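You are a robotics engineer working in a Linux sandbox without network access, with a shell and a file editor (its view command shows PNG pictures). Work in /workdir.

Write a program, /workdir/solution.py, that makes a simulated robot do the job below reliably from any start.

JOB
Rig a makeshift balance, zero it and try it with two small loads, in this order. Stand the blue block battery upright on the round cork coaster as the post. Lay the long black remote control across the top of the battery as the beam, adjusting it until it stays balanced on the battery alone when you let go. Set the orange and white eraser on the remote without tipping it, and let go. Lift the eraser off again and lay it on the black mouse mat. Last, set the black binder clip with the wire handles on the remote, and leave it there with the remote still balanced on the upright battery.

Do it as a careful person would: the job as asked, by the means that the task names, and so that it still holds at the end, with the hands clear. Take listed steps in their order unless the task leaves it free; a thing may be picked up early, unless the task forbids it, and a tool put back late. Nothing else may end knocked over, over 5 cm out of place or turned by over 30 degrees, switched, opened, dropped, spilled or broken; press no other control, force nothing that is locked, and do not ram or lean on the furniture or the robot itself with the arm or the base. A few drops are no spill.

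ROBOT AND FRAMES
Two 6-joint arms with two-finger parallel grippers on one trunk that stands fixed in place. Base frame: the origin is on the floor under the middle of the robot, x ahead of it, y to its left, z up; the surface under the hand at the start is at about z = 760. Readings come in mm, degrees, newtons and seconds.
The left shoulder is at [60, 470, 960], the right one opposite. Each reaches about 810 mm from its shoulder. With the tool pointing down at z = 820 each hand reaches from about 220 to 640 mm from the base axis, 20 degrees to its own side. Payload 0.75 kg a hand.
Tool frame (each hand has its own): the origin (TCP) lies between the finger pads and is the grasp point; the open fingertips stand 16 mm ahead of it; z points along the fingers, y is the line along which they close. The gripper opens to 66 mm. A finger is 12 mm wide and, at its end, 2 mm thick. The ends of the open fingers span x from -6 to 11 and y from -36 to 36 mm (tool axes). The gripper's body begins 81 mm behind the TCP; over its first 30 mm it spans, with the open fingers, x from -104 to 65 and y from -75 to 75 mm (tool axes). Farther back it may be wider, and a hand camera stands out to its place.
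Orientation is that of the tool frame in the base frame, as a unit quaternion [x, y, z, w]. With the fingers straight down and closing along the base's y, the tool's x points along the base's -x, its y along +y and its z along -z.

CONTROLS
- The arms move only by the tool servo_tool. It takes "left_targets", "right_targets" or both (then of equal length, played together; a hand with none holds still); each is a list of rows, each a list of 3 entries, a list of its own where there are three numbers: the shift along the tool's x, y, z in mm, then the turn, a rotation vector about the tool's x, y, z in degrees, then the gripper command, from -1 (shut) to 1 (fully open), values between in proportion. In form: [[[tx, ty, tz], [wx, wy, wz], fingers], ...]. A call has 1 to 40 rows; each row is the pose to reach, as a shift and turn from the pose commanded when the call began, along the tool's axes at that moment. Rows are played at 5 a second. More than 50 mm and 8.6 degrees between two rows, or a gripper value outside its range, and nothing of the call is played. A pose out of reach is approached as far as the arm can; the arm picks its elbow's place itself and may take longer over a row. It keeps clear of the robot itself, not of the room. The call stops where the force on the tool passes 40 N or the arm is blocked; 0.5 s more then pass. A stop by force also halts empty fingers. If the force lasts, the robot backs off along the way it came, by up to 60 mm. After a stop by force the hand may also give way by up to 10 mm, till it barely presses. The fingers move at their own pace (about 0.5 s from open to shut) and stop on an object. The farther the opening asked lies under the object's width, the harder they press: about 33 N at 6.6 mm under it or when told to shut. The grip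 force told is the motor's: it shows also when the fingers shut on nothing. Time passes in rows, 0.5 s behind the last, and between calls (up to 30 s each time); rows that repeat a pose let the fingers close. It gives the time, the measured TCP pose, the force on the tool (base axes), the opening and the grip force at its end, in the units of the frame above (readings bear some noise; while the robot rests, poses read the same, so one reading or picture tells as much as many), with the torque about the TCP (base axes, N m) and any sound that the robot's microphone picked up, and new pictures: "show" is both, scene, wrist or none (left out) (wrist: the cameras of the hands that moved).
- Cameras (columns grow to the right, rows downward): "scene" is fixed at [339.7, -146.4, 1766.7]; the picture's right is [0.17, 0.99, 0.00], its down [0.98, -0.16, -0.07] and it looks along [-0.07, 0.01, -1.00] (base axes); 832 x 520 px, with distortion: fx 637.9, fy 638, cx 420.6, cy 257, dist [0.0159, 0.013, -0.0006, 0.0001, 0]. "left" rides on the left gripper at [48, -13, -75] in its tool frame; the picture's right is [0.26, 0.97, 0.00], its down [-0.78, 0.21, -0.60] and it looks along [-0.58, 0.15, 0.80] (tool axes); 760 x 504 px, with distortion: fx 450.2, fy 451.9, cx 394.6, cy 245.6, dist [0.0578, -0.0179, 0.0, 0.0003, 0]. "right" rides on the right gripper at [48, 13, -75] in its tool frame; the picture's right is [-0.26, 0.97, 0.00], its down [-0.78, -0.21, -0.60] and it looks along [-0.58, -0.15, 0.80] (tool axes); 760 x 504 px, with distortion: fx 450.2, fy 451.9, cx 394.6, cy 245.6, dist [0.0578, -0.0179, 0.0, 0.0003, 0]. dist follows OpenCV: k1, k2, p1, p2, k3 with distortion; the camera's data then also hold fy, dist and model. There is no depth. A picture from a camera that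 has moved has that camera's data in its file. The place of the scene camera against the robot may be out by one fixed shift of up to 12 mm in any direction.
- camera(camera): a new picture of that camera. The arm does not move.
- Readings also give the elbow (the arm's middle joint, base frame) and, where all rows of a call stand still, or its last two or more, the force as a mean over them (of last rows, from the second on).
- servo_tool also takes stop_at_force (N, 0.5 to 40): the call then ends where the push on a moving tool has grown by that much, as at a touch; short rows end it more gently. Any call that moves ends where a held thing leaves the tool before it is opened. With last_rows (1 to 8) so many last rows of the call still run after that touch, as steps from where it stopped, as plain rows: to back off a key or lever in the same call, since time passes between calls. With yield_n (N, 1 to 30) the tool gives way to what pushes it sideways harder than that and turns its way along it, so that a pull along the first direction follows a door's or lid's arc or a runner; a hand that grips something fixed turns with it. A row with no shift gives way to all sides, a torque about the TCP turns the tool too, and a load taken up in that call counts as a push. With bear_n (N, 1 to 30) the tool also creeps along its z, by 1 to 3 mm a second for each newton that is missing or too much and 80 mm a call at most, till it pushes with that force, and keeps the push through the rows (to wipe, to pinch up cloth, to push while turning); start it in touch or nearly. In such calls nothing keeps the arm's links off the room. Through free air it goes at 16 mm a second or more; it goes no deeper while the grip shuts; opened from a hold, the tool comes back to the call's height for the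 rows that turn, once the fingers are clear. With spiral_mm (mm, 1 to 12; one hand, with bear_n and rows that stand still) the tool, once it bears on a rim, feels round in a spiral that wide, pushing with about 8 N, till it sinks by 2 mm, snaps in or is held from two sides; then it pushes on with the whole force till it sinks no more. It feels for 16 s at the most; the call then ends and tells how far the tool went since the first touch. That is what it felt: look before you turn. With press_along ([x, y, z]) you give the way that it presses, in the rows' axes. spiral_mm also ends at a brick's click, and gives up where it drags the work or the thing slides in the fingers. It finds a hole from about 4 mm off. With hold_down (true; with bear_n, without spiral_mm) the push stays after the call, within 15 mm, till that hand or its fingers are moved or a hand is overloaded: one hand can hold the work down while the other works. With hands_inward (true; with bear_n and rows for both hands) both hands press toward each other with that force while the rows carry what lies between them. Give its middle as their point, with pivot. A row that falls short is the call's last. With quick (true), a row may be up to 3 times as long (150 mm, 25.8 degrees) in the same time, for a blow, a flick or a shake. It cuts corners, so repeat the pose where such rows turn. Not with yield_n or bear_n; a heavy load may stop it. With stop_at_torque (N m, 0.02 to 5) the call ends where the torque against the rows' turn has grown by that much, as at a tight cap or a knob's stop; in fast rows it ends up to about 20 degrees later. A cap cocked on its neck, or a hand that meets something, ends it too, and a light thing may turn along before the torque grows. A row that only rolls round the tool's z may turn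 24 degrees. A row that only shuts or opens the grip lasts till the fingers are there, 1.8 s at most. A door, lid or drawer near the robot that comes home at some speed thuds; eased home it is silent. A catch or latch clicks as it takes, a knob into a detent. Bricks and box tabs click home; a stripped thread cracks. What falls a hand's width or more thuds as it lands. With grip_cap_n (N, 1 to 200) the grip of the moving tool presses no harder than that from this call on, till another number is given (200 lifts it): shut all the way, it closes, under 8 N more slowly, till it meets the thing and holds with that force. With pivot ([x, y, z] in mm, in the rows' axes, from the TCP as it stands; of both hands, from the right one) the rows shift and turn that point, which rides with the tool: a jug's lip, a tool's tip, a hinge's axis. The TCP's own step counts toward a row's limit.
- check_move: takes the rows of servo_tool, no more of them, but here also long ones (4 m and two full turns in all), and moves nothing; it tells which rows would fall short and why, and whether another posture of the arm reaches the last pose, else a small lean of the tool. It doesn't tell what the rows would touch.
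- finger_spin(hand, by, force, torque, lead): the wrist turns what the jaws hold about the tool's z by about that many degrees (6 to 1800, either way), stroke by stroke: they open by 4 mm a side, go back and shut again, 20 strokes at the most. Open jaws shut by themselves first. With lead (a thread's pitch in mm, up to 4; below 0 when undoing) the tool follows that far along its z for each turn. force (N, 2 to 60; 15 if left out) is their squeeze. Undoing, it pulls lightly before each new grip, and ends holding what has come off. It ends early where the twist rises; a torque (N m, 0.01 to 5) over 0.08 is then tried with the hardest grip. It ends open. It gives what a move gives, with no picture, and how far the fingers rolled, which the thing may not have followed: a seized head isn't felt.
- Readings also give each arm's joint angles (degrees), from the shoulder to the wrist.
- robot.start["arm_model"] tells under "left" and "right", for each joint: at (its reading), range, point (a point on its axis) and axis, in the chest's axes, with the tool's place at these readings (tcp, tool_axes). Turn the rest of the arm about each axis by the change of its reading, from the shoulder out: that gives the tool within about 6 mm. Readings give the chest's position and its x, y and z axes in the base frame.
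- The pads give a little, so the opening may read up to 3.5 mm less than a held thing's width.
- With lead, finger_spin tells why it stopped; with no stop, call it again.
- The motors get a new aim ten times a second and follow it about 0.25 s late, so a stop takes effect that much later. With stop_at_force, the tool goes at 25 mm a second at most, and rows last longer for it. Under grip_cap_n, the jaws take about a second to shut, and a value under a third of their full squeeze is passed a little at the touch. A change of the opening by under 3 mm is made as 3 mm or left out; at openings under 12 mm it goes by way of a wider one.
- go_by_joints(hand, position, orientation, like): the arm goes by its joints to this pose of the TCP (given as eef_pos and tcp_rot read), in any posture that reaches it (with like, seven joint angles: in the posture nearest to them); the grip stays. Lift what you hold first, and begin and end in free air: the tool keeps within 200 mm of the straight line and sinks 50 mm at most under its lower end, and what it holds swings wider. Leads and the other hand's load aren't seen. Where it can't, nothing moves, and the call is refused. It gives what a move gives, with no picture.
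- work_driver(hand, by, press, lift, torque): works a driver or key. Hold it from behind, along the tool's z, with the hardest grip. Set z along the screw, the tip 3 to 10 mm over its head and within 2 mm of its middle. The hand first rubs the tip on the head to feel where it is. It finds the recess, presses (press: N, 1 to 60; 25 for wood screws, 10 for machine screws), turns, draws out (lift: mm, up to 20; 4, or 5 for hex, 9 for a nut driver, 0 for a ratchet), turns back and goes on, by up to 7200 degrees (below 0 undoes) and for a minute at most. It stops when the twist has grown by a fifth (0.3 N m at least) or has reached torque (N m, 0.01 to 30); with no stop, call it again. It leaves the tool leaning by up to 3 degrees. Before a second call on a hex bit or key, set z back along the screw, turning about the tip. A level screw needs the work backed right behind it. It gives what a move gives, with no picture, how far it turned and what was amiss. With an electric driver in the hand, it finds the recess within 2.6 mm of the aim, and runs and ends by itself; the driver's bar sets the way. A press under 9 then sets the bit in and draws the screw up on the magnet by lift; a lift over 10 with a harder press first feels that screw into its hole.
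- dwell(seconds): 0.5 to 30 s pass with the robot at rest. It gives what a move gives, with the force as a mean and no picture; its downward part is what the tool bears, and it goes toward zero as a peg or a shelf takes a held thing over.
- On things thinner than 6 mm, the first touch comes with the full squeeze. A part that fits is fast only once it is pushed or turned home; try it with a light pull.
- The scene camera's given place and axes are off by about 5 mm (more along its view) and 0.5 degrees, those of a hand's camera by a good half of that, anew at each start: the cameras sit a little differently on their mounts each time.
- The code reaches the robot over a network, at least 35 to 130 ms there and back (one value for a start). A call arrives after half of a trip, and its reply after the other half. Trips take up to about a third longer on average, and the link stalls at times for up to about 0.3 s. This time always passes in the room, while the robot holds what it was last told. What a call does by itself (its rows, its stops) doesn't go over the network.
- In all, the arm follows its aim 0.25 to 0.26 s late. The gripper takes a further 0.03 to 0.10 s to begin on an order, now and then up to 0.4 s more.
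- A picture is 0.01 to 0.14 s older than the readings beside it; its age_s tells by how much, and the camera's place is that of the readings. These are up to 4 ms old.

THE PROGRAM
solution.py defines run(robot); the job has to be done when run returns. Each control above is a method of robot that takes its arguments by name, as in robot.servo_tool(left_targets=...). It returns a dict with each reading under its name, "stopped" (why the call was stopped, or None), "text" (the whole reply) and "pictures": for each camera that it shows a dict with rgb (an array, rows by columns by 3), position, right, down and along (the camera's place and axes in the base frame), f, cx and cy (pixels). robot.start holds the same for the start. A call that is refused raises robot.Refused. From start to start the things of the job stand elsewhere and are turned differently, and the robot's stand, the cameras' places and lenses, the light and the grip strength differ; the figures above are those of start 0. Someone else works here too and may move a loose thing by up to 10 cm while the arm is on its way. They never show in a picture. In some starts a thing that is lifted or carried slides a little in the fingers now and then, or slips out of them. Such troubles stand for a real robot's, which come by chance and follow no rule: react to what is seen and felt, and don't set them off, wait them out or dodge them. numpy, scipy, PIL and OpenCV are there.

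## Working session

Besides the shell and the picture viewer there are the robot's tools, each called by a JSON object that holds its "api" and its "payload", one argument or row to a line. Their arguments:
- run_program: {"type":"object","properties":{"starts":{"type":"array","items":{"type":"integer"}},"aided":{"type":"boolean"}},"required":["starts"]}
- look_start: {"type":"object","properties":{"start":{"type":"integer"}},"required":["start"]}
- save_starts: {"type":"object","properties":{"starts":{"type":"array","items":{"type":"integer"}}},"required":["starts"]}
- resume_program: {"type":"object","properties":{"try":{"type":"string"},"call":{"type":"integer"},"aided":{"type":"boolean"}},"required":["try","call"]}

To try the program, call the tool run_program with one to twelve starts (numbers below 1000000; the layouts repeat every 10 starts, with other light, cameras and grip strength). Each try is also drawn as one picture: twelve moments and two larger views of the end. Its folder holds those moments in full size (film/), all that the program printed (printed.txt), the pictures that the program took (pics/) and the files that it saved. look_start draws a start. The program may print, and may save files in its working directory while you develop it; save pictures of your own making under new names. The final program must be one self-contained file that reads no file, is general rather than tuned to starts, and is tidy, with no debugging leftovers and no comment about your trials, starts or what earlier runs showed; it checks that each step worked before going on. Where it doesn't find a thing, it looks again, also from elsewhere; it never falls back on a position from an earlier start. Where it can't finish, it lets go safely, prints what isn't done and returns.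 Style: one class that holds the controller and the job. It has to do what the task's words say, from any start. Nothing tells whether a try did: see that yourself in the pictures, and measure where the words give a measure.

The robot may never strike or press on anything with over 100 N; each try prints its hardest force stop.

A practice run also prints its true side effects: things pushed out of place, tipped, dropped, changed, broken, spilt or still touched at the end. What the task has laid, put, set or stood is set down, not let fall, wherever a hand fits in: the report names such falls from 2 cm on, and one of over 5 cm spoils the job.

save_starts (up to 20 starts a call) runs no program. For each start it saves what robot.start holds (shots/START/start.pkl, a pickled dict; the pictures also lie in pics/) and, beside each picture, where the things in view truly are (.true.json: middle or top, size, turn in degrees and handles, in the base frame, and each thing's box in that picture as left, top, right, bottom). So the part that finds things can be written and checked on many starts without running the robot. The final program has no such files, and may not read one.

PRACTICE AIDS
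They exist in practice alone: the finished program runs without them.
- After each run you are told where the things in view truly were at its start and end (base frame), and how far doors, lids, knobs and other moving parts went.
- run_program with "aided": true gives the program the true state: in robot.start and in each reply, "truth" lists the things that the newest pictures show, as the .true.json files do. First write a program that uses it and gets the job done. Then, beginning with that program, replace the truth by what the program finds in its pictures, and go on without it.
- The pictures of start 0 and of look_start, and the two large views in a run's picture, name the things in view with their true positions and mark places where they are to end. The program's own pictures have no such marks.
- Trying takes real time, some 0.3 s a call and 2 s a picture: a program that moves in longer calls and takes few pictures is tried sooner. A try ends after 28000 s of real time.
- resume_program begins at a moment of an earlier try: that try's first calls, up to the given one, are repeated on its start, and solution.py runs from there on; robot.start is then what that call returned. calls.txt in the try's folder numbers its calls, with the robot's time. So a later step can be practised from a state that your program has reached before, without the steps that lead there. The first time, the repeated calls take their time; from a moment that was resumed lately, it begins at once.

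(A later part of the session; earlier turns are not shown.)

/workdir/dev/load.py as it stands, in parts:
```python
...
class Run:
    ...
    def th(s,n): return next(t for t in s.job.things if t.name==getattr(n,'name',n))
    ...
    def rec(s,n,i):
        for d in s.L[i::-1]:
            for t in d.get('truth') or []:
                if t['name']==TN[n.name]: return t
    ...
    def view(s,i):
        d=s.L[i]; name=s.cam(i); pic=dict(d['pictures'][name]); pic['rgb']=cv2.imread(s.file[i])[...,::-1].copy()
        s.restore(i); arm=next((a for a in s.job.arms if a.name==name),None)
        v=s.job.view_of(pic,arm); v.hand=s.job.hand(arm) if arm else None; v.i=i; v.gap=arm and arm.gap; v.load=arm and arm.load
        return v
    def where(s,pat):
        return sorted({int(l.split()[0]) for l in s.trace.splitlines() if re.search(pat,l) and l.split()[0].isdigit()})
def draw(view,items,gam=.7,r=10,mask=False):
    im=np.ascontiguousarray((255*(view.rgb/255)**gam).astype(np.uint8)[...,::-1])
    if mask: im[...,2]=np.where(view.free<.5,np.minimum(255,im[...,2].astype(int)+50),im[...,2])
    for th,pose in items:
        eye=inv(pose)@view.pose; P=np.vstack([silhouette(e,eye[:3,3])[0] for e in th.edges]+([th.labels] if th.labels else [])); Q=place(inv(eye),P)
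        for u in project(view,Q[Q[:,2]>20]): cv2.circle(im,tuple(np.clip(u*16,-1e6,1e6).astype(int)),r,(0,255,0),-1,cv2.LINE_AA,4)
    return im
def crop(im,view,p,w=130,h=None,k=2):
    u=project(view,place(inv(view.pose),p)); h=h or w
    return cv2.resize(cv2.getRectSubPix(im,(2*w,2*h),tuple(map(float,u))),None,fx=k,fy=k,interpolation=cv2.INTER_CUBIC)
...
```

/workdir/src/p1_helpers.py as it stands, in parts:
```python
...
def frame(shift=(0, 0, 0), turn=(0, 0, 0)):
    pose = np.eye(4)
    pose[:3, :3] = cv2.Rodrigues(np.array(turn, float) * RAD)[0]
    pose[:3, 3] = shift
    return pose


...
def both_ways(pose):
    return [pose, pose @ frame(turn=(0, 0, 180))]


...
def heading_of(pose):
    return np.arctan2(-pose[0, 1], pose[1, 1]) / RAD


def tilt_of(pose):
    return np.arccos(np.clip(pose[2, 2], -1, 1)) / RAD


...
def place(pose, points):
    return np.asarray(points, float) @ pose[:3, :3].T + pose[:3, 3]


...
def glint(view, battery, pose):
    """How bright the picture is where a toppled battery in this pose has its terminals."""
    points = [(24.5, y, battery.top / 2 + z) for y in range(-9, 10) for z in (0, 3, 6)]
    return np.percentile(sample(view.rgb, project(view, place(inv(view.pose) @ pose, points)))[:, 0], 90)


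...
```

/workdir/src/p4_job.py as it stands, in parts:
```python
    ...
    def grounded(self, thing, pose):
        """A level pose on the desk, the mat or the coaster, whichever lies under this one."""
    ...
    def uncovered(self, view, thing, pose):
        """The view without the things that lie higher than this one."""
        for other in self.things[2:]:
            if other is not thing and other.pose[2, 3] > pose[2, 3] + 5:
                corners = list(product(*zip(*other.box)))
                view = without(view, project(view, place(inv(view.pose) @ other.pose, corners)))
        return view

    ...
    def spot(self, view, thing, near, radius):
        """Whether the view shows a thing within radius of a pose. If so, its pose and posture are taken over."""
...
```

```bash
cd /workdir && cat src/p4_job.py; cat dev/harness.py
```

```text
    # ------------------------------------------------------------ finding things

    def grounded(self, thing, pose):
        """A level pose on the desk, the mat or the coaster, whichever lies under this one."""
        height = DESK
        if (abs(place(inv(self.mat.pose), pose[:3, 3])[:2]) < self.mat.size[:2] / 2).all():
            height += self.mat.top
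        if thing is not self.coaster and norm((pose - self.coaster.pose)[:2, 3]) < self.coaster.size[0] / 2:
            height += self.coaster.top
        return facing((*pose[:2, 3], height), heading_of(pose))

    def uncovered(self, view, thing, pose):
        """The view without the things that lie higher than this one."""
        for other in self.things[2:]:
            if other is not thing and other.pose[2, 3] > pose[2, 3] + 5:
                corners = list(product(*zip(*other.box)))
                view = without(view, project(view, place(inv(view.pose) @ other.pose, corners)))
        return view

    def fit_level(self, view, thing, posture, near, radius):
        """The best fit of a thing that lies level, on the ground or as high as it was."""
        ground = self.grounded(thing, near)
        starts = [self.grounded(thing, pose) for _, pose in search(view, posture, ground[:3, 3], radius)[:8]]
        if near[2, 3] > ground[2, 3] + 20:
            starts += [near] + [pose for _, pose in search(view, posture, near[:3, 3], radius)[:4]]
        return refine(view, posture, best_fit(view, posture, starts, LYING)[1])

    def fit_leaning(self, view, thing, posture, near, radius):
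        """The best fit of a thing that leans on something. Being freer, it has to match better."""
        ground = self.grounded(thing, near)
        tilts = [frame((0, 0, 4 + abs(roll) * RAD * posture.size[1] / 2), (roll, 0, 0)) for roll in (0, -25, 25)]
        starts = [pose for tilt in tilts for _, pose in search(view, posture, ground[:3, 3], radius, tilt)[:4]]
        matched, pose = refine(view, posture, best_fit(view, posture, starts, LEANING, (20, 12, 7, 4, 3))[1])
        return matched * (matched > 0.6), pose

    def spot(self, view, thing, near, radius):
        """Whether the view shows a thing within radius of a pose. If so, its pose and posture are taken over."""
        view = self.uncovered(view, thing, near)
        for method in (self.fit_level, self.fit_leaning):
            fits = [(*method(view, thing, posture, near, radius), posture) for posture in thing.postures]
            matched, pose, posture = max(fits, key=lambda found: found[0] + 0.1 * (found is fits[0]))
            if matched > posture.enough:
                vars(thing).update(vars(posture), pose=pose)
                return True
        return False

    def still_there(self, view, thing, within=5):
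        """Whether the view shows a thing near its last pose. If so, the new pose is taken over."""
        matched, pose = refine(self.uncovered(view, thing, thing.pose), thing, thing.pose)
        if matched < 0.75 * thing.enough or norm((pose - thing.pose)[:3, 3]) > within:
            return False
        thing.pose = pose
        return True

    def guesses(self, thing):
        """Where to look for a thing, and from how far aside: at its last place, then farther afield."""
        yield thing.pose, 0
        yield thing.pose, 30
        for arm in self.arms:
            self.rest(arm)
        ground = self.grounded(thing, thing.pose)
        yield search(self.look(), thing, ground[:3, 3], 200)[0][1], -20
        for centre, way in product((ground, self.mat.pose), range(0, 360, 60)):
            yield facing(centre[:3, 3], way) @ frame((90, 0, 0)), 0

    def locate(self, arm, thing):
        """Finds a thing with a hand's camera, and goes on until it has seen it from close by."""
        for guess, swing in self.guesses(thing):
            arm.opening = 66
            for _ in range(3):
                point = guess[:3, 3]
                goal = self.vantage(arm, point, self.outward(arm, point) + swing, 5, 120 + 0.4 * thing.size[0])
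                if self.strain(arm, goal) > 400:
                    break
                self.travel(arm, goal)
                if not self.spot(self.look(arm), thing, guess, 110):
                    break
                guess = thing.pose
                if norm(guess[:3, 3] - point) < 30:
                    return
        raise RuntimeError(f'the {thing.name} was not found')

    # ------------------------------------------------------------ taking and setting down

    def reach_for(self, arm, thing, grip):
        """Brings the open fingers round a thing, and sees to it that it is between them."""
        clear = thing.top - thing.grip
        arm.opening = thing.size[1] + 14
        self.travel(arm, thing.pose @ raised(grip, clear + 20, back=18))
        if self.still_there(self.look(arm), thing, 10):
            for height, tolerance in ((clear + 8, (2.5, 1.5, 3)), (5, (2, 1, 2)), (0, (1.5, 0.6, 0.8))):
                self.settle(arm, thing.pose @ raised(grip, height), tolerance)
            if self.still_there(self.look(arm), thing, 4):
                return
        raise RuntimeError(f'the {thing.name} is not where it was')

    def take(self, arm, thing, targets):
        """Picks a thing up in a way that suits one of the targets. Gives that target."""
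        grip, target = self.plan(arm, thing, targets)
        self.reach_for(arm, thing, grip)
        self.set_fingers(arm, 0, grip_cap_n=thing.force)
        held = inv(self.hand(arm)) @ thing.pose
        pitch = np.arctan2(held[0, 2], held[2, 2]) / RAD
        arm.hold = frame(held[:3, 3] * (1, 0, 1), (0, pitch, 0)) @ frame(turn=(0, 0, 180 * (held[1, 1] < 0)))
        arm.load, thing.support = thing, None
        thing.taken_from.append(thing.pose)
        if not self.holds(arm):
            self.let_go(arm)
            raise RuntimeError(f'the fingers did not close on the sides of the {thing.name}')
        self.move(arm, raised(self.hand(arm), HOVER), 5)
        self.check_load(arm)
        return target

    @staticmethod
    def holds(arm):
        return abs(arm.gap + 1 - arm.load.size[1]) < 3

    def check_load(self, arm):
        """Looks whether the load has slid in the fingers, and if so, how it lies in them now."""
        load, view = arm.load, self.look(arm)
        if not self.holds(arm):
            raise RuntimeError(f'the {load.name} has slipped')
        matched, _ = fit(view, load, load.pose, FAST)
        tips = frame(inv(arm.hold)[:3, 3])
        for spread, pitches in ((SLIDING, [0]), (PIVOTING, [0, -8, 8])):
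            starts = [load.pose @ tips @ frame((x, 0, z), (0, pitch, 0)) @ inv(tips)
                      for x, z, pitch in product((0, -4, 4), (0, -3), pitches)]
            better, pose = best_fit(view, load, starts, spread)
            if better > matched + 0.15:
                matched, arm.hold, load.pose = better, inv(self.hand(arm)) @ pose, pose
        if matched < 0.6 * load.enough:
            raise RuntimeError(f'the {load.name} has slid too far in the fingers')
        return view

    def check_load_and_support(self, arm, support):
        view = self.check_load(arm)
        if support is not self.mat and not self.still_there(view if arm is self.right else self.look(self.right), support):
            raise RuntimeError(f'the {support.name} has moved')

    def set_down(self, arm, target, support, tolerance):
        """Lowers the load until the support bears it, and lets go if it is then at the target."""
        seat = inv(support.pose) @ target
        for _ in range(5):
            self.travel(arm, raised(target, HOVER) @ inv(arm.hold))
            self.check_load_and_support(arm, support)
            if arm is self.right:
                target = support.pose @ seat
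            goal, way = target @ inv(arm.hold), self.shoulder_way(arm)
            self.settle(arm, raised(goal, 8), (2, 1.5, 2))
            self.settle(arm, frame(way * 4 / way[2]) @ goal, (*tolerance, 1))
            self.lower_to_touch(arm, goal)
            self.check_load_and_support(arm, support)
            if (abs(self.miss(arm, target @ inv(arm.hold))) < (*2.5 * np.array(tolerance), 5)).all():
                load = arm.load
                self.let_go(arm)
                load.pose, load.support = raised(load.pose, target[2, 3] - load.pose[2, 3]), support
                return
        raise RuntimeError(f'the {arm.load.name} could not be set down on the {support.name}')

    def let_go(self, arm):
        load, arm.load = arm.load, None
        self.set_fingers(arm, min(max(arm.gap, load.size[1]) + 12, 66))
        self.move(arm, raised(self.hand(arm), load.top - load.grip + 20), 6)

    def clear_hands(self):
        """Puts back what a hand still holds, and takes both hands away."""
        for arm in self.arms:
            load = arm.load
            if load and arm.gap > 3:
                goal = load.taken_from[-1] @ inv(arm.hold)
                self.travel(arm, raised(goal, HOVER))
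                self.lower_to_touch(arm, goal)
                self.let_go(arm)
            elif load:
                arm.load = None
                above_beam = rests_on(self.remote, self.battery) and norm((load.pose - self.remote.pose)[:2, 3]) < 25
                level = facing((*load.pose[:2, 3], top_of(self.remote)[2]), heading_of(load.pose))
                load.pose = level if above_beam else self.grounded(load, load.pose)
            self.move(arm, raised(self.hand(arm), np.clip(CRUISE - self.hand(arm)[2, 3], 0, 60)), 10)
            self.rest(arm)

    # ------------------------------------------------------------ putting things right

    def free_spot(self, thing):
        """A point on the near half of the mat, well away from all other things."""
        grid = np.array(list(product(range(-90, 1, 15), range(-45, 91, 15), [self.mat.top])))
        spots = place(self.mat.pose, grid)
        room = np.min([distances(spots, other.pose, other.box) for other in self.things[1:] if other is not thing], 0)
        return spots[(np.minimum(room, 70) - 0.1 * norm(grid, axis=1)).argmax()]

    def shift(self, arm, thing, targets):
        """Takes a thing to one of these places on the ground, high over whatever lies between."""
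        target = self.take(arm, thing, targets)
        self.move(arm, raised(self.hand(arm), max(DESK + 90 - self.hand(arm)[2, 3], 0)), 10)
        self.set_down(arm, target, self.mat, (3, 3))

    def put_aside(self, thing):
        """Takes the remote back to where it first lay, or a load to a free place on the mat."""
        if thing is self.remote:
            self.rest(self.right)
            self.locate(self.left, thing)
            self.shift(self.left, thing, both_ways(thing.taken_from[0]))
            self.rest(self.left)
        else:
            self.locate(self.right, thing)
            self.shift(self.right, thing, all_ways(self.free_spot(thing)))

    def raise_battery(self):
        """Lays the toppled battery on the bare mat with its terminals to the left, and stands it up from there."""
        arm, battery, spot = self.right, self.battery, self.free_spot(self.battery)
        ready = facing(spot, self.outward(arm, spot) + 90)
        self.shift(arm, battery, both_ways(ready))
        self.locate(arm, battery)
        view = self.look(arm)
        battery.pose = max(both_ways(battery.pose), key=lambda pose: glint(view, battery, pose))
        if battery.pose[:3, 0] @ ready[:3, 0] < 0:
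            self.shift(arm, battery, [ready])
        self.shift(arm, battery, [pose @ inv(battery.upright) for pose in all_ways(spot)])
        vars(battery).update(vars(BATTERY), pose=self.grounded(battery, battery.pose @ battery.upright))

    # ------------------------------------------------------------ the job

    @staticmethod
    def across(support):
        return both_ways(facing(top_of(support), heading_of(support.pose) + 90))

    def post_heading(self):
        """The battery's heading that puts its terminals in line with the left arm, which lays the beam."""
        return self.outward(self.left, self.coaster.pose[:3, 3]) + 90

    def stand_battery(self):
        self.locate(self.right, self.coaster)
        self.locate(self.right, self.battery)
        if self.battery.upright is not None:
            self.raise_battery()
            return
        target = self.take(self.right, self.battery, both_ways(facing(top_of(self.coaster), self.post_heading())))
        self.set_down(self.right, target, self.coaster, (2, 2))

    def lay_remote(self):
        """The left hand measures the post from where it will lay the beam, while the right one keeps watch."""
        self.rest(self.right)
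        grip, target = self.plan(self.left, self.remote, self.across(self.battery))
        middle = place(self.battery.pose, self.battery.size * (0, 0, 0.5))
        laying, aside = facing(middle, heading_of(target @ grip), tilt_of(grip)), inv(self.left.fingers)[1, 3]
        for distance in (55, 80, 110):
            self.travel(self.left, laying @ frame((-distance / 2, -aside, distance)))
            if self.still_there(self.look(self.left), self.battery, 10):
                break
        else:
            raise RuntimeError('the left hand does not see the battery')
        self.locate(self.left, self.remote)
        target = self.take(self.left, self.remote, self.across(self.battery))
        self.travel(self.right, self.vantage(self.right, middle, self.post_heading(), 35, 180))
        self.set_down(self.left, target, self.battery, (2, 0.5))
        self.rest(self.left)

    def move_load(self, load, targets, support, tolerance):
        """Takes a load to one of the targets. Where the beam bars the way to it, that comes off first."""
        self.locate(self.right, load)
        grip, _ = self.plan(self.right, load, targets)
        balls = hand_balls(load.pose @ grip, load.size[1] + 14)
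        if load.pose[2, 3] < self.remote.pose[2, 3] and clearance(balls, self.remote.pose, self.remote.box) < 0:
            self.put_aside(self.remote)
            self.put_aside(load)
        else:
            self.set_down(self.right, self.take(self.right, load, targets), support, tolerance)

    def set_eraser(self):
        self.move_load(self.eraser, self.across(self.remote), self.remote, (1, 1.5))

    def remove_eraser(self):
        self.move_load(self.eraser, all_ways(self.free_spot(self.eraser)), self.mat, (3, 3))

    def set_clip(self):
        self.move_load(self.clip, [pose @ CLIP_SEAT for pose in self.across(self.remote)], self.remote, (1, 1.5))

    def seen_on(self, thing, support):
        """Whether a thing was set down on a support, and is seen to be still there."""
        if thing.support is support:
            self.locate(self.right, thing)
            thing.support = support if rests_on(thing, support) else None
        return thing.support is support

    def progress(self):
        """How many steps are done, as the cameras show it now."""
        if not self.calibrated:
            return 0
        if not self.seen_on(self.remote, self.battery):
            self.clear_coaster()
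            stands = self.seen_on(self.battery, self.coaster)
            return 2 if stands and abs(wrap(heading_of(self.battery.pose) - self.post_heading(), 180)) < 15 else 1
        self.eraser_tried = self.eraser_tried or self.seen_on(self.eraser, self.remote)
        if not self.eraser_tried:
            return 3
        if not self.seen_on(self.eraser, self.mat):
            return 4
        return 6 if self.seen_on(self.clip, self.remote) else 5

    def clear_coaster(self):
        """With the beam down, the loads have to be tried anew, and what has fallen near the post has to go."""
        self.eraser_tried = False
        for load in (self.eraser, self.clip):
            if load.pose[2, 3] > DESK + 50:
                load.pose, load.support = self.grounded(load, load.pose), None
        for thing in (self.remote, self.eraser, self.clip):
            near = distances(top_of(self.coaster), thing.pose, thing.box) < (110 if thing is self.remote else 45)
            if thing.taken_from and near:
                self.put_aside(thing)

    def run(self):
        actions = [self.survey, self.stand_battery, self.lay_remote, self.set_eraser, self.remove_eraser, self.set_clip]
        done, clear = 0, False
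        for _ in range(TRIES):
            try:
                if not clear:
                    self.clear_hands()
                clear, done = True, self.progress()
                if done == len(STEPS):
                    break
                actions[done]()
            except (RuntimeError, self.robot.Refused) as trouble:
                print(f'Setback: {trouble}')
                clear = False
        try:
            self.clear_hands()
        except (RuntimeError, self.robot.Refused) as trouble:
            print(f'The hands could not be taken away: {trouble}')
        print('The job is done.' if done == len(STEPS) else 'Not done: ' + '; '.join(STEPS[done:]) + '.')


def run(robot):
    BalanceJob(robot).run()


# ======== dev harness ========
import pickle, traceback, time
np.set_printoptions(suppress=True,linewidth=250,precision=1,floatmode='fixed',sign=' ',legacy='1.25')
TN={'mouse mat':'mouse mat','coaster':'coaster','battery':'block battery','remote control':'remote control','eraser':'eraser','binder clip':'binder clip'}
def snapshot(job):
    return dict(poses={t.name:t.pose for t in job.things},post={t.name:[k for k,p in enumerate(t.postures) if p.edges is t.edges][0] for t in job.things},flags=(job.calibrated,job.eraser_tried),
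                arms={a.name:dict(vars(a),load=a.load and a.load.name,lead=dict(a.lead)) for a in job.arms})
class Spy:
    def __init__(s,r):
        s.r=r; s.start=r.start; s.Refused=r.Refused; s.log=[dict(r.start,call='start')]; s.truth={}; s.f=open('trace.txt','w'); s.clock=0; s.job=None; s.ref={}; s.events=[]; s.upd(r.start)
    def event(s,*w):
        line='%d %.0fs '%(len(s.log)-1,s.clock)+' '.join(str(x) for x in w); s.events.append(line); print('EVENT',line,file=s.f,flush=True)
    def upd(s,o):
        for t in o.get('truth') or []:
            if t['name'] in TN.values(): s.truth[t['name']]=dict(t,n=len(s.log)-1)
    def watch(s):
        j=s.job
        for th in j.things:
            t=s.truth.get(TN[th.name])
            if t is None or t['n']!=len(s.log)-1: continue
            arm=next((a for a in j.arms if a.load is th),None); c=place(j.off,t['centre']); key=arm and arm.name; tl=t['tilt']
            if arm:
                h=j.hand(arm); c=place(inv(h),c); tl=round(tl-tilt_of(h@arm.hold))
            old=s.ref.get(th.name)
            if old is None or old[0]!=key: s.ref[th.name]=(key,c,tl,t['yaw']); continue
            if norm(c-old[1])>4 or abs(tl-old[2])>3:
                s.event('SLID' if arm else 'MOVED',th.name,(c-old[1]).round(0),'tilt %s>%s yaw %s>%s'%(old[2],t['tilt'],old[3],t['yaw']),'at',t['centre']); s.ref[th.name]=(key,c,tl,t['yaw'])
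    def __getattr__(s,k):
        def f(**kw):
            if s.job and s.job.calibrated: s.watch()
            o=getattr(s.r,k)(**kw); d={a:b for a,b in o.items() if a!='text'}; d['call']=k; d['kw']=kw
            if s.job: d['state']=snapshot(s.job)
            s.log.append(d); s.upd(o); s.clock=o.get('clock',s.clock)
            if o.get('stopped'): s.event('STOP',o['stopped'][:110])
            for l in o['text'].splitlines():
                if 'sound' in l or 'hear' in l or 'short' in l: s.event('TEXT',l[:150])
            return o
        return f
_best_fit,_fit=best_fit,fit; LAST=[]
def best_fit(*a):
    r=_best_fit(*a); LAST.append(r[0]); return r
class Dev(BalanceJob):
    off=np.eye(4)
    def note(s,*w):
        print('%3d %5.0f'%(len(s.robot.log)-1,s.robot.clock),*[('%.2f'%x if isinstance(x,(float,np.floating)) else x) for x in w],file=s.robot.f,flush=True)
    def tp(s,n):
        t=s.robot.truth.get(TN[n.name])
        if t is None: return None
        p=facing([*t['centre'][:2],t['centre'][2]-t['size'][2]/2],t['yaw']+(180 if n is s.eraser else 90))
        return p@frame((-15,0,0)) if n is s.clip else p
    def err(s,th,pose):
        if pose is None: return 'None'
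        t=s.robot.truth.get(TN[th.name]); o='at %s %.0f tilt %.1f'%(pose[:3,3],heading_of(pose),tilt_of(pose))
        if t is None or t['n']<len(s.robot.log)-1: return o
        d=inv(pose)@s.off@s.tp(th); return o+' | true-est %s yaw %.0f tilt %s'%(d[:3,3],wrap(heading_of(d),180),t['tilt'])
    def survey(s):
        super().survey()
        for a in s.arms: s.note(a.name,a.errors,numbers(inv(TOOL_TO_HAND)@a.mount@a.fingers))
        s.note('views',len(s.survey_views),[(round(share(v,s.mat,s.mat.pose),2),round(share(v,s.coaster,s.coaster.pose),2)) for v in s.survey_views])
        if s.robot.truth:
            c=s.tp(s.coaster); y=wrap(heading_of(s.mat.pose)+1.2,180)
            s.off=frame(s.coaster.pose[:3,3],(0,0,y))@frame(-c[:3,3]); s.note('frame off',(s.coaster.pose-c)[:3,3],y)
    def still_there(s,view,th,*a,**k):
        r=super().still_there(view,th,*a,**k); s.note('  measure',view.arm and view.arm.name,th.name,LAST[-1],s.err(th,th.pose if r else None)); return r
    def spot(s,view,th,*a,**k):
        n=len(LAST); r=super().spot(view,th,*a,**k); s.note('  spot',view.arm and view.arm.name,th.name,'/'.join('%.2f'%x for x in LAST[n+1::2]),s.err(th,th.pose if r else None)); return r
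    def plan(s,arm,th,targets):
        g,t=super().plan(arm,th,targets); s.note('plan',th.name,'lean %.0f heading %.0f>%.0f strain %.0f %.0f'%(-np.arcsin(np.clip(-g[2,0],-1,1))/RAD,heading_of(th.pose@g),heading_of(t@g),s.strain(arm,th.pose@g,th),s.strain(arm,t@g,th))); return g,t
    def check_load(s,arm):
        old=arm.hold; th=arm.load; LAST.append(-1.)
        try: v=super().check_load(arm)
        finally: s.note('  load',th.name,'gap',arm.gap,'loose',LAST[-1],s.err(th,th.pose))
        s.note('     tight',fit(v,th,s.hand(arm)@old,FAST)[0])
        if arm.hold is not old: s.robot.event('refit',th.name,numbers(inv(old)@arm.hold))
        return v
    def lower_to_touch(s,arm,goal):
        n=len(s.robot.log); h=s.miss(arm,goal); super().lower_to_touch(arm,goal); s.note('touch',len(s.robot.log)-n,'steps',h,'>',s.miss(arm,goal))
    def progress(s):
        r=super().progress(); s.note('PROGRESS',r); return r
    def clear_hands(s):
        s.note('clear hands'); super().clear_hands()
def run(robot):
    spy=Spy(robot); job=Dev(spy); spy.job=job; t0=time.time()
    try: job.run()
    except Quit: pass
    except Exception: traceback.print_exc(); traceback.print_exc(file=spy.f)
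    finally:
        print('calls',len(spy.log),'pictures',sum(1 for d in spy.log if d.get('pictures')),'real %.0f s'%(time.time()-t0),'events',len(spy.events)); spy.f.close()
        for d in spy.log:
            for p in (d.get('pictures') or {}).values(): p['rgb']=None
        pickle.dump(spy.log,open('log.pkl','wb'))
# ---- fault injection: DROP = {layout key: (thing, part of the carry, extra lean)}
DROP={375.9:('battery',.25,35,10,0),418.1:('battery',.6,0,0,0),382.6:('remote control',.55,0,0,0),296.3:('remote control',.85,0,0,0)}; ONLY_VIEWS=False
_travel=BalanceJob.travel
def travel(s,arm,goal):
    plan=getattr(s,'drop',None)
    if plan and arm.load and arm.load.name==plan[0] and norm((goal-s.hand(arm))[:2,3])>25:
        s.drop=None; start=s.hand(arm); k=plan[1]; h=max(start[2,3],goal[2,3])
        p=start[:3,3]*(1-k)+goal[:3,3]*k; p[2]=h+plan[3]
        _travel(s,arm,facing(p,heading_of(start)+k*wrap(heading_of(goal)-heading_of(start))+plan[4],tilt_of(start)+plan[2]))
        s.robot.event('INJECT',plan); s.set_fingers(arm,66); s.set_fingers(arm,0); views(s,arm); raise RuntimeError('injected drop')
    _travel(s,arm,goal)
Dev.travel=travel
_init=BalanceJob.__init__
def init(s,robot):
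    _init(s,robot); key=round(robot.start['right_eef_pos'][0],1)
    print('key',key); s.drop=DROP.get(key)
Dev.__init__=init

class Quit(Exception): pass
def views(s,arm):
    if not ONLY_VIEWS: return
    th=arm.load; s.clear_hands(); s.look(); s.note('truth',s.robot.truth[TN[th.name]])
    p=place(s.off,s.robot.truth[TN[th.name]]['centre'])
    for a in (s.right,s.left):
        for swing,d in ((0,120+.4*th.size[0]),(45,120),(-45,120),(0,50)):
            g=s.vantage(a,p,s.outward(a,p)+swing,5,d)
            if s.strain(a,g)<400: s.travel(a,g); s.look(a); s.note('fallen view',a.name,swing,d)
        s.rest(a)
    raise Quit
```

```bash
cd /workdir && cat dev/load.py dev/t_scene.py dev/t_lean.py dev/ev.sh dev/t_off.py
```

```text
import sys,pickle,json,time,glob,os,re
exec(''.join(open(f).read() for f in sorted(glob.glob('/workdir/src/p[0-9]*.py'))))
sys.path.insert(0,'/workdir/dev'); from mont import mont
np.set_printoptions(suppress=True,linewidth=190,precision=2,floatmode='fixed',sign=' ')
TN={'mouse mat':'mouse mat','coaster':'coaster','battery':'block battery','remote control':'remote control','eraser':'eraser','binder clip':'binder clip'}
ERASER=POSTURES[4][0]
class Run:
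    def __init__(s,run):
        s.name=run; s.dir='/workdir/runs/'+run; s.L=pickle.load(open(s.dir+'/log.pkl','rb'))
        files=[f for f in sorted(glob.glob(s.dir+'/pics/*.png'),key=lambda f:int(os.path.basename(f).split('_')[0])) if not os.path.basename(f).startswith('000')]
        s.idx=[i for i,d in enumerate(s.L) if i and d.get('pictures')]
        files=files[len(files)-len(s.idx):]
        s.file=dict(zip(s.idx,files)); s.job=BalanceJob(Record(start=s.L[0]))
        t=open(s.dir+'/trace.txt').read(); s.trace=t
        m=re.search(r'(\d+) +\d+ frame off \[(.*?)\] (\S+)',t); s.cal=int(m.group(1)) if m else 0
        s.after=[i for i in s.idx if i>s.cal]; s.off=np.eye(4)
        if s.after and m:
            st=s.L[s.after[0]]['state']; c=s.raw(COASTER,s.cal)
            if c is not None: s.off=frame(st['poses']['coaster'][:3,3],(0,0,float(m.group(3))))@frame(-c[:3,3])
    def th(s,n): return next(t for t in s.job.things if t.name==getattr(n,'name',n))
    def cam(s,i): return list(s.L[i]['pictures'])[0]
    def rec(s,n,i):
        for d in s.L[i::-1]:
            for t in d.get('truth') or []:
                if t['name']==TN[n.name]: return t
    def fresh(s,n,i): return any(t['name']==TN[n.name] for t in s.L[i].get('truth') or [])
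    def raw(s,n,i):
        t=s.rec(n,i)
        if t is None: return None
        p=facing([*t['centre'][:2],t['centre'][2]-t['size'][2]/2],t['yaw']+(180 if n.name=='eraser' else 90))
        return p@frame((-15,0,0)) if n.name=='binder clip' else p
    def true(s,n,i): return s.off@s.raw(n,i)
    def restore(s,i):
        st=s.L[i]['state']
        for t in s.job.things: vars(t).update(vars(t.postures[st.get('post',{}).get(t.name,0)]),pose=st['poses'].get(t.name))
        for a in s.job.arms:
            vars(a).update(st['arms'][a.name])
            if isinstance(a.load,str): a.load=s.th(a.load)
            elif a.load: a.hold=a.load.pose; a.load=s.th(a.load); a.load.pose=s.job.hand(a)@a.hold
    def view(s,i):
        d=s.L[i]; name=s.cam(i); pic=dict(d['pictures'][name]); pic['rgb']=cv2.imread(s.file[i])[...,::-1].copy()
        s.restore(i); arm=next((a for a in s.job.arms if a.name==name),None)
        v=s.job.view_of(pic,arm); v.hand=s.job.hand(arm) if arm else None; v.i=i; v.gap=arm and arm.gap; v.load=arm and arm.load
        return v
    def where(s,pat):
        return sorted({int(l.split()[0]) for l in s.trace.splitlines() if re.search(pat,l) and l.split()[0].isdigit()})
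def draw(view,items,gam=.7,r=10,mask=False):
    im=np.ascontiguousarray((255*(view.rgb/255)**gam).astype(np.uint8)[...,::-1])
    if mask: im[...,2]=np.where(view.free<.5,np.minimum(255,im[...,2].astype(int)+50),im[...,2])
    for th,pose in items:
        eye=inv(pose)@view.pose; P=np.vstack([silhouette(e,eye[:3,3])[0] for e in th.edges]+([th.labels] if th.labels else [])); Q=place(inv(eye),P)
        for u in project(view,Q[Q[:,2]>20]): cv2.circle(im,tuple(np.clip(u*16,-1e6,1e6).astype(int)),r,(0,255,0),-1,cv2.LINE_AA,4)
    return im
def crop(im,view,p,w=130,h=None,k=2):
    u=project(view,place(inv(view.pose),p)); h=h or w
    return cv2.resize(cv2.getRectSubPix(im,(2*w,2*h),tuple(map(float,u))),None,fx=k,fy=k,interpolation=cv2.INTER_CUBIC)
OLD=('012_start0','013_start1','013_start2','013_start3','013_start4','013_start6')
exec(open('/workdir/dev/load.py').read())
def truths(s):
    T={}
    for f in glob.glob(f'/workdir/shots/{s%10}/pics/*.true.json')+glob.glob(f'/workdir/shots/{s%10+10}/pics/*.true.json'):
        for t in json.load(open(f))['things']: T[t['name']]=t
    return T
def go(s,v):
    T=truths(s); o='%2d'%s; t0=time.time()
    for n in (MAT,COASTER,BATTERY,REMOTE,ERASER,CLIP):
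        if n is MAT or n is REMOTE: sc,p=search(v,n,np.array([420,0,760.]),300)[0]
        else: sc,p=search(v,n,mat[:3,3]+[0,0,3],160)[0]
        if n is MAT: mat=p
        t=T[TN[n.name]]; o+=' |%s %.2f %4.0f %4.0f %3.0f'%(n.name[:3],sc,*(p[:2,3]-t['centre'][:2]),wrap(heading_of(p)-t['yaw']-(180 if n is ERASER else 90),n.period))
    print(o,'%.1fs'%(time.time()-t0),v.pose[:3,3].round())
for r in OLD+('013_start5',):
    R=Run(r); go(int(r[-1]),R.view(R.idx[0]))
for s in range(7,20):
    st=pickle.load(open(f'/workdir/shots/{s}/start.pkl','rb')); j=BalanceJob(Record(start=st)); go(s,j.view_of(st['pictures']['scene'])); 
    if s<12: print('     ',st['left_eef_pos'],st['right_eef_pos'],st['right_tcp_rot'])
from load import *
LEANING=(6,6,8,12,8,8)
ims=[]
for s in map(int,sys.argv[1:]):
    R=Run('017_start%d'%s); j=R.job; th=j.remote
    W=R.where('fallen view'); c=place(R.off,R.rec(th,W[-1])['centre'])
    for i in W:
        v=R.view(i); t0=time.time(); g=j.grounded(th,frame(c+(10,-10,0)))
        H=[]
        for roll in (0,-20,20,-40,40):
            lift=abs(np.sin(roll*RAD))*th.size[1]/2+4
            H+=[(sc,roll,p) for sc,p in search(v,th,g[:3,3],110,frame((0,0,lift),(roll,0,0)))[:3]]
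        H.sort(key=lambda h:-h[0])
        res=[(*fit(v,th,p,LEANING,(20,12,7,4,3)),k,roll) for k,(sc,roll,p) in enumerate(H)]
        res.sort(key=lambda r:-r[0]); m,p,k,roll=res[0]
        good=[(r[2],r[3]) for r in res if r[0]>m-.08]
        print(s,i,v.arm.name,'search %.2f'%H[0][0],H[0][1],(H[0][2][:2,3]-c[:2]).round(),'best %.2f'%m,'err',place(p,(0,0,8.7))-c,'tilt %.0f'%tilt_of(p),len(good),sorted(good)[:4],'%.1fs'%(time.time()-t0))
        ims.append(cv2.resize(crop(draw(v,[(th,p)],r=16),v,c,w=200,h=160,k=1),(380,304)))
while len(ims)%4: ims.append(ims[0]*0)
cv2.imwrite('/tmp/a%d.png'%s,np.vstack([np.hstack(ims[k:k+4]) for k in range(0,len(ims),4)]))
#!/bin/bash
# events of a batch
for d in /workdir/runs/$1_*; do echo "== $(basename $d) $(grep -c PROGRESS $d/trace.txt) passes"; grep -E "EVENT|None|Error" $d/trace.txt | cut -c1-170 | head -${2:-12}; done
from load import *
# true offsets of the loads from the remote and of the remote from the battery, in the remote's frame
for run in sys.argv[1:]:
    R=Run(run); j=R.job; o=run
    for st,th,sup in (('PROGRESS 3',j.remote,j.battery),('PROGRESS 4',j.eraser,j.remote),('PROGRESS 6',j.clip,j.remote)):
        w=R.where(st)
        if not w: continue
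        i=w[0]; d=R.raw(th,i)[:3,3]-R.raw(sup,i)[:3,3]; h=wrap(heading_of(R.raw(j.remote,i)),180)
        d=d@facing((0,0,0),h+90)[:3,:3]
        o+='  %s side %.1f along %.1f'%(th.name[:6],d[0],d[1])
    tl=[R.rec(j.remote,i)['tilt'] for i in R.after if i>R.where('PROGRESS 3')[0]]
    print(o,'max tilt',max(tl))
```

```bash
cd /workdir/dev && sed -i "s/j.view_of(st\['pictures'\]\['scene'\])/j.view_of(st['pictures']['scene'],None)/" t_scene.py && timeout 500 python3 t_scene.py 2>&1 | tail -22 | cut -c1-200
```

```text
 3 |mou 0.86    2   14   1 |coa 0.98    1   15   0 |bat 0.88    1   15   0 |rem 0.89   -1   18   0 |era 0.83    1   16  -1 |bin 0.61    1   -1   2 6.6s [   37.00     2.00  1708.00]
 4 |mou 0.79   -1    8   0 |coa 0.98   -1    8   0 |bat 0.82   -2    8   0 |rem 0.70    1   10  -1 |era 0.85   -1    9  -1 |bin 0.58   -2   -6   2 7.1s [  722.00    48.00  2047.00]
 6 |mou 0.83   -8   14   1 |coa 0.98  -10   14   0 |bat 0.77   -7   13   8 |rem 0.92  -11   15   1 |era 0.85   -9   15  -1 |bin 0.60  -10   -2   2 7.0s [  -7.00   31.00 1692.00]
 5 |mou 0.87   -5  -14   0 |coa 0.98   -5  -14   0 |bat 0.86   -5  -16   0 |rem 0.90   -6  -12   0 |era 0.86   -6  -15  -1 |bin 0.57   -6  -31   2 6.8s [ 238.00   -4.00 1748.00]
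 7 |mou 0.97   12    5  -1 |coa 0.98   13    3   0 |bat 0.82   10    3   0 |rem 0.75   13    9   0 |era 0.87   11    5  -1 |bin 0.49    9  -12  -6 6.2s [  711.00   267.00  2033.00]
      [330.9, 125.5, 1014.0] [312.2, -166.2, 1056.4] [0.002, 1.0, -0.004, -0.003]
 8 |mou 0.95    3    5   0 |coa 0.97    2    3   0 |bat 0.75    2    6   0 |rem 0.80    3    4  -1 |era 0.81    1    4  -1 |bin 0.46   -0  -12  -2 6.7s [  558.00   134.00  1730.00]
      [283.0, 65.3, 1087.4] [323.2, -143.1, 1005.0] [-0.001, 1.0, -0.003, -0.004]
 9 |mou 0.95   18   10   0 |coa 0.98   16   11   0 |bat 0.84   15    9   0 |rem 0.66   15   10   1 |era 0.87   16   11   4 |bin 0.60   17   -4  -2 6.6s [ 587.00 -156.00 2085.00]
      [284.9, 56.9, 1049.1] [348.6, -231.4, 1082.5] [0.0, 1.0, -0.003, -0.004]
10 |mou 0.84   -1    4   1 |coa 0.72    1    4   0 |bat 0.91    0    2   0 |rem 0.89   -1    7  -2 |era 0.81   -1    5  -1 |bin 0.61   -1  -13  -2 6.7s [  123.00    56.00  1747.00]
      [349.0, 57.1, 1025.8] [351.0, -225.9, 989.8] [0.001, 1.0, -0.003, -0.002]
11 |mou 0.76   18    1   0 |coa 0.99   15    2   0 |bat 0.89   15    0  -2 |rem 0.58   15    3   3 |era 0.87   15    1  -1 |bin 0.61   15  -14  -2 6.7s [  566.00    10.00  1736.00]
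      [347.0, 69.2, 998.9] [314.2, -162.5, 1050.0] [0.0, 1.0, -0.003, -0.004]
12 |mou 0.96    6   -8   1 |coa 0.98    2   -7   0 |bat 0.82    2   -9  -2 |rem 0.64   -1   -3  -1 |era 0.86    0   -6  -1 |bin 0.56    0  -24   2 7.2s [ 694.00  -40.00 1713.00]
13 |mou 0.74   12   10   0 |coa 0.99   10   12   0 |bat 0.84   10   10   0 |rem 0.92   10   14   0 |era 0.86   10   13  -1 |bin 0.60   10   -4  -2 6.7s [  67.00 -241.00 1695.00]
14 |mou 0.77    8    8   0 |coa 0.73    7    8   0 |bat 0.85    7    8   0 |rem 0.71    8    8  -1 |era 0.85    8    9  -1 |bin 0.63    7   -8  -2 7.4s [ 238.00   -9.00 1763.00]
15 |mou 0.96    2    5   0 |coa 0.98    3    5   0 |bat 0.83    2    3   0 |rem 0.74    3    7   0 |era 0.83    1    5  -1 |bin 0.59    1  -11  -2 6.8s [ 626.00 -137.00 1706.00]
16 |mou 0.85    1   -5   0 |coa 0.78    3   -6   0 |bat 0.80    1   -8  -2 |rem 0.87    2   -4   1 |era 0.83    2   -4  -5 |bin 0.70    1  -22   2 6.9s [  138.00    57.00  1738.00]
17 |mou 0.81    3    5   1 |coa 0.98    3    6   0 |bat 0.88    2    7   0 |rem 0.72    2   11   0 |era 0.87    2    8  -1 |bin 0.55    1   -8  -6 8.4s [ 229.00 -199.00 1725.00]
18 |mou 0.91   -4   -2   0 |coa 0.98   -5   -1   0 |bat 0.91   -4   -5   0 |rem 0.70   -5   -2   1 |era 0.85   -4   -3  -1 |bin 0.56   -4  -19   2 7.5s [  465.00    59.00  1755.00]
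19 |mou 0.87   -1   -5   0 |coa 0.98   -2   -3   0 |bat 0.80   -2   -4  -2 |rem 0.66   -4   -0   1 |era 0.56  -13    1 -90 |bin 0.63   -3  -21  -2 7.4s [  570.00    90.00  1724.00]
```

```bash
cd /workdir/dev && cat > t_spot.py <<'E'
from load import *
ims=[]
for s in map(int,sys.argv[1:]):
    R=Run('017_start%d'%s); j=R.job; th=j.battery if s<113 else j.remote
    W=R.where('fallen view'); rec=R.rec(th,W[-1]); c=place(R.off,rec['centre']); print(rec)
    for i in W:
        v=R.view(i); t0=time.time(); g=j.grounded(th,frame(c+(10,-10,0)))
        u=j.uncovered(v,th,g)
        o=' '.join('%.2f'%m(u,th,p,g,110)[0] for m in (j.fit_level,j.fit_leaning) for p in th.postures)
        t0=time.time(); ok=j.spot(v,th,g,110)
        print(s,i,v.arm.name,o,ok,th.size,'err',place(th.pose,th.size*(0,0,.5))-c,'tilt %.0f head %.0f'%(tilt_of(th.pose),heading_of(th.pose)),[round(glint(v,th,p)) for p in both_ways(th.pose)] if s<113 else '','%.1fs'%(time.time()-t0))
        ims.append(cv2.resize(crop(draw(v,[(th,th.pose)],r=10),v,c,w=150 if s<113 else 200,h=120 if s<113 else 160,k=1),(380,304)))
while len(ims)%4: ims.append(ims[0]*0)
cv2.imwrite('/tmp/a%d.png'%s,np.vstack([np.hstack(ims[k:k+4]) for k in range(0,len(ims),4)]))
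E
timeout 550 python3 t_spot.py 111 112 | cut -c1-260
```

```text
{'name': 'block battery', 'centre': [399.0, -104.0, 772.0], 'size': [26.0, 18.0, 48.0], 'yaw': -81.0, 'tilt': 90, 'foot_top_z': [763.0, 780.0]}
111 71 right 0.49 0.95 0.56 0.77 0.95 0.77 True [ 45.20  26.60  17.70] err [ 1.91 -0.18 -0.33] tilt 0 head 9 [74, 106] 1.5s
111 73 right 0.26 0.95 0.34 0.75 0.93 0.79 True [ 45.20  26.60  17.70] err [ 1.79 -0.72 -0.24] tilt 0 head 9 [75, 154] 2.0s
111 77 right 0.37 0.91 0.42 0.00 0.91 0.66 True [ 45.20  26.60  17.70] err [ 1.36  0.07 -0.23] tilt 0 head 9 [78, 144] 1.4s
111 81 right 0.26 0.93 0.35 0.76 0.96 0.66 True [ 45.20  26.60  17.70] err [ 1.34 -0.74 -0.19] tilt 0 head 9 [63, 105] 1.5s
111 86 left 0.26 0.92 0.69 0.61 0.89 0.70 True [ 45.20  26.60  17.70] err [ 3.32 -0.35 -0.34] tilt 0 head -170 [135, 89] 1.3s
111 90 left 0.29 0.80 0.44 0.00 0.85 0.00 True [ 45.20  26.60  17.70] err [ 3.04 -0.53 -0.44] tilt 0 head 9 [83, 49] 1.7s
111 94 left 0.34 0.88 0.55 0.00 0.97 0.88 True [ 45.20  26.60  17.70] err [ 2.79 -1.87 -0.89] tilt 0 head 9 [38, 199] 1.5s
111 98 left 0.21 0.63 0.38 0.00 0.86 0.65 True [ 45.20  26.60  17.70] err [ 2.75 -0.73 -0.45] tilt 7 head -168 [136, 70] 6.9s
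{'name': 'block battery', 'centre': [445.0, -134.0, 772.0], 'size': [26.0, 18.0, 48.0], 'yaw': -39.0, 'tilt': 90, 'foot_top_z': [763.0, 780.0]}
112 79 right 0.31 0.87 0.43 0.63 0.88 0.83 True [ 45.20  26.60  17.70] err [ 0.19  0.96 -0.21] tilt 0 head 51 [57, 120] 1.4s
112 82 right 0.39 0.85 0.47 0.89 0.93 0.77 True [ 45.20  26.60  17.70] err [ 1.09 -0.57 -0.38] tilt 0 head 52 [76, 78] 1.3s
112 86 right 0.37 0.92 0.54 0.67 0.95 0.73 True [ 45.20  26.60  17.70] err [ 1.62  2.48 -1.08] tilt 0 head 51 [38, 251] 1.5s
112 90 right 0.23 0.80 0.45 0.77 0.82 0.76 True [ 45.20  26.60  17.70] err [-0.50  0.75 -0.63] tilt 0 head 51 [53, 131] 1.6s
112 95 left 0.37 1.00 0.58 0.83 1.00 0.91 True [ 45.20  26.60  17.70] err [ 1.15  0.20 -1.34] tilt 0 head 51 [18, 103] 1.7s
112 99 left 0.16 0.63 0.31 0.00 0.62 0.00 False [ 17.70  26.60  45.20] err [ 26.58  26.57  19.60] tilt 0 head -157 [35, 41] 8.7s
112 103 left 0.27 0.79 0.31 0.00 0.94 0.00 True [ 45.20  26.60  17.70] err [ 0.89  1.03 -0.36] tilt 0 head 50 [25, 55] 2.2s
112 107 left 0.27 0.94 0.53 0.00 0.96 0.74 True [ 45.20  26.60  17.70] err [ 1.11  0.63 -0.84] tilt 0 head 51 [21, 124] 1.9s
```

View /tmp/a112.png

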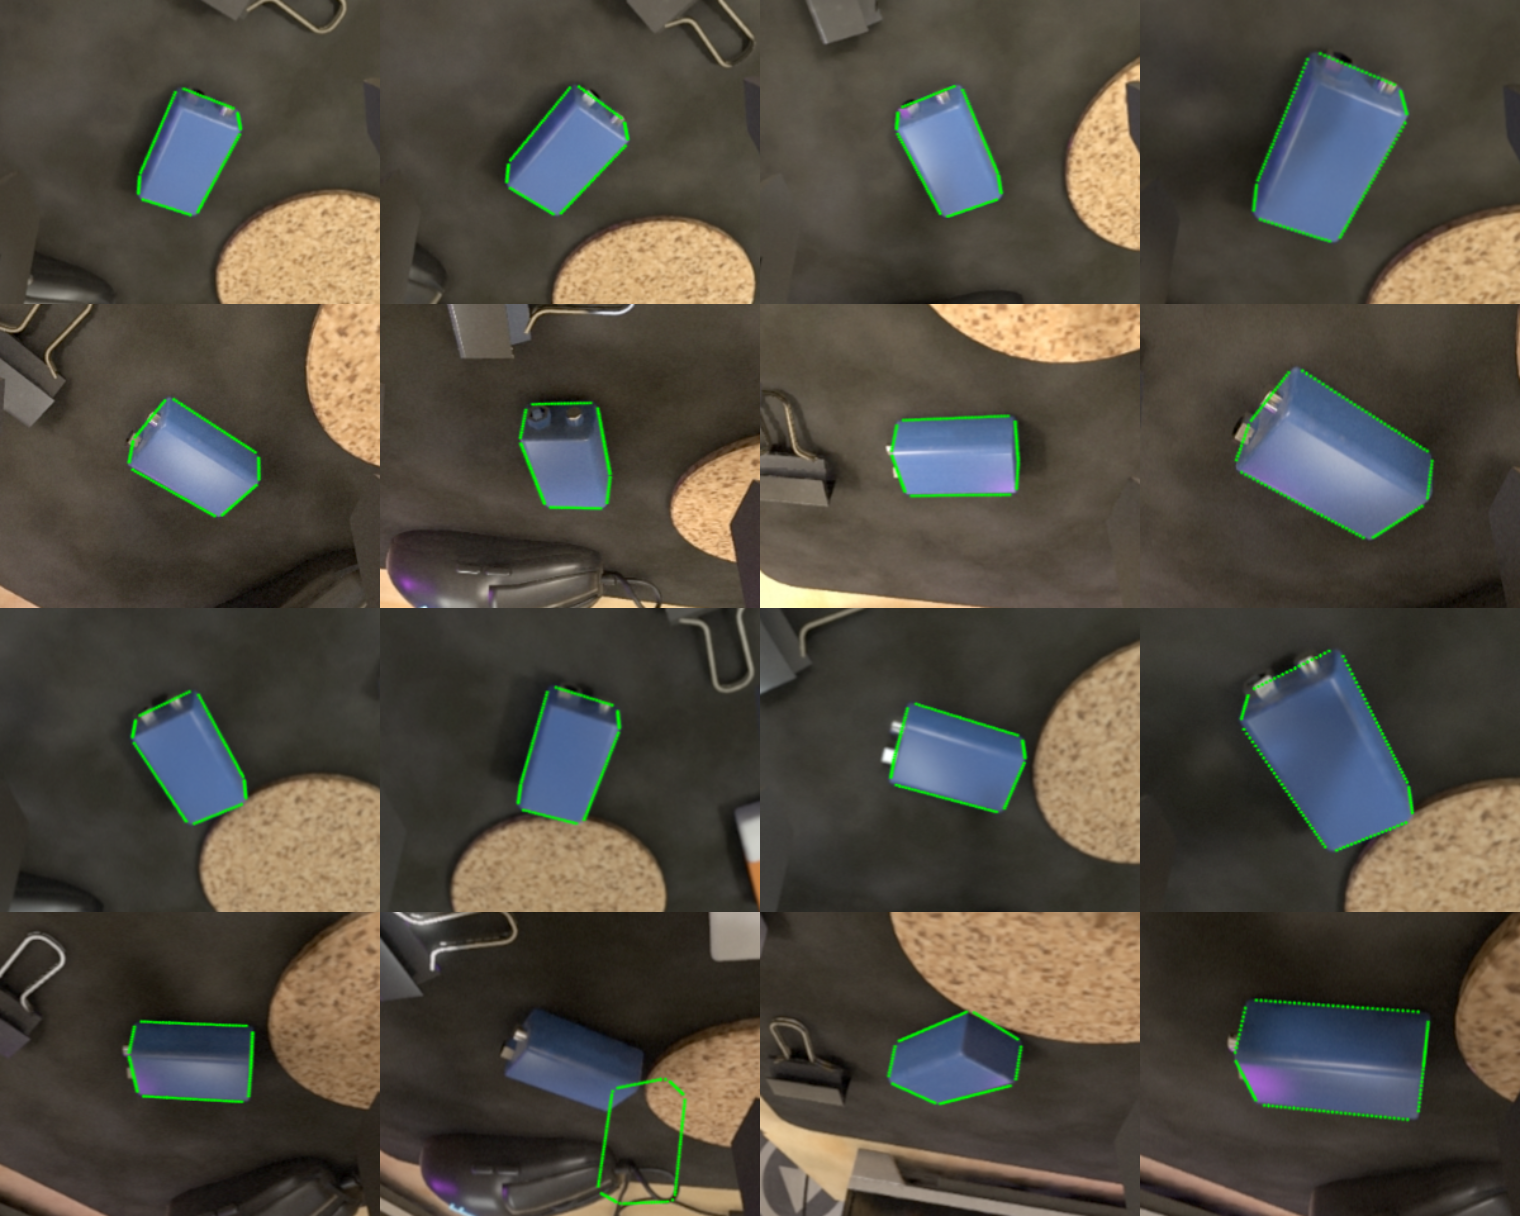

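```bash
cd /workdir/dev && timeout 550 python3 t_spot.py 113 114 | cut -c1-260
```

```text
{'name': 'remote control', 'centre': [343.0, 4.0, 779.0], 'size': [46.0, 175.0, 17.0], 'yaw': 37.0, 'tilt': 19, 'foot_top_z': [761.0, 797.0]}
113 127 right 0.30 0.76 True [ 175.00   45.70   15.70] err [ 1.80  0.31  0.06] tilt 20 head 127  4.6s
113 129 right 0.23 0.00 False [ 175.00   45.70   15.70] err [ 19.91  21.53 -11.15] tilt 0 head 115  5.1s
113 131 right 0.36 0.70 True [ 175.00   45.70   15.70] err [ 0.74  0.53  0.98] tilt 20 head 127  4.4s
113 134 right 0.23 0.00 False [ 175.00   45.70   15.70] err [ 19.91  21.53 -11.15] tilt 0 head 115  4.7s
113 138 left 0.29 0.71 True [ 175.00   45.70   15.70] err [-0.20 -0.25 -0.02] tilt 20 head 127  4.3s
113 140 left 0.30 0.72 True [ 175.00   45.70   15.70] err [-0.56 -0.21  1.05] tilt 19 head 127  4.6s
113 142 left 0.34 0.72 True [ 175.00   45.70   15.70] err [ 0.88 -0.77  0.07] tilt 21 head 127  4.6s
113 146 left 0.26 0.00 False [ 175.00   45.70   15.70] err [ 19.91  21.53 -11.15] tilt 0 head 115  4.8s
{'name': 'remote control', 'centre': [362.0, 25.0, 783.0], 'size': [46.0, 175.0, 17.0], 'yaw': -155.0, 'tilt': 42, 'foot_top_z': [762.0, 805.0]}
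114 117 right 0.33 0.69 True [ 175.00   45.70   15.70] err [-0.70 -0.39  1.50] tilt 41 head -65  5.4s
114 119 right 0.30 0.68 True [ 175.00   45.70   15.70] err [ 0.11  0.67  0.81] tilt 42 head -65  5.6s
114 121 right 0.24 0.67 True [ 175.00   45.70   15.70] err [-0.11 -1.04  0.43] tilt 42 head -65  5.0s
114 124 right 0.27 0.66 True [ 175.00   45.70   15.70] err [-0.13 -0.82  0.90] tilt 41 head -65  4.9s
114 128 left 0.19 0.67 True [ 175.00   45.70   15.70] err [-0.62 -0.88  0.38] tilt 43 head -65  3.9s
114 130 left 0.24 0.66 True [ 175.00   45.70   15.70] err [-0.70 -1.44  0.45] tilt 42 head -65  3.9s
114 132 left 0.25 0.67 True [ 175.00   45.70   15.70] err [ 0.31  2.14  5.64] tilt 47 head -70  3.8s
114 135 left 0.21 0.70 True [ 175.00   45.70   15.70] err [-0.02 -1.43  0.46] tilt 42 head -65  3.9s
```

```bash
cd /workdir/dev && grep -E "spot|find|plan|PROGRESS" ../runs/016_start111/trace.txt | cut -c1-150 | head -40
```

```text
  4    12 PROGRESS 0
 43   101 PROGRESS 1
 48   111 plan battery lean 15 heading 0>38 strain 0 0
 82   166 PROGRESS 2
 83   173 plan remote control lean 15 heading -85>-53 strain 0 0
 89   190 plan remote control lean 15 heading -85>-53 strain 0 0
131   271 PROGRESS 3
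133   278 plan eraser lean 15 heading 90>37 strain 0 0
175   349 PROGRESS 4
177   352 plan eraser lean 15 heading 37>44 strain 0 138
218   421 PROGRESS 5
221   426 plan binder clip lean 18 heading 90>37 strain 0 0
258   497 PROGRESS 6
```

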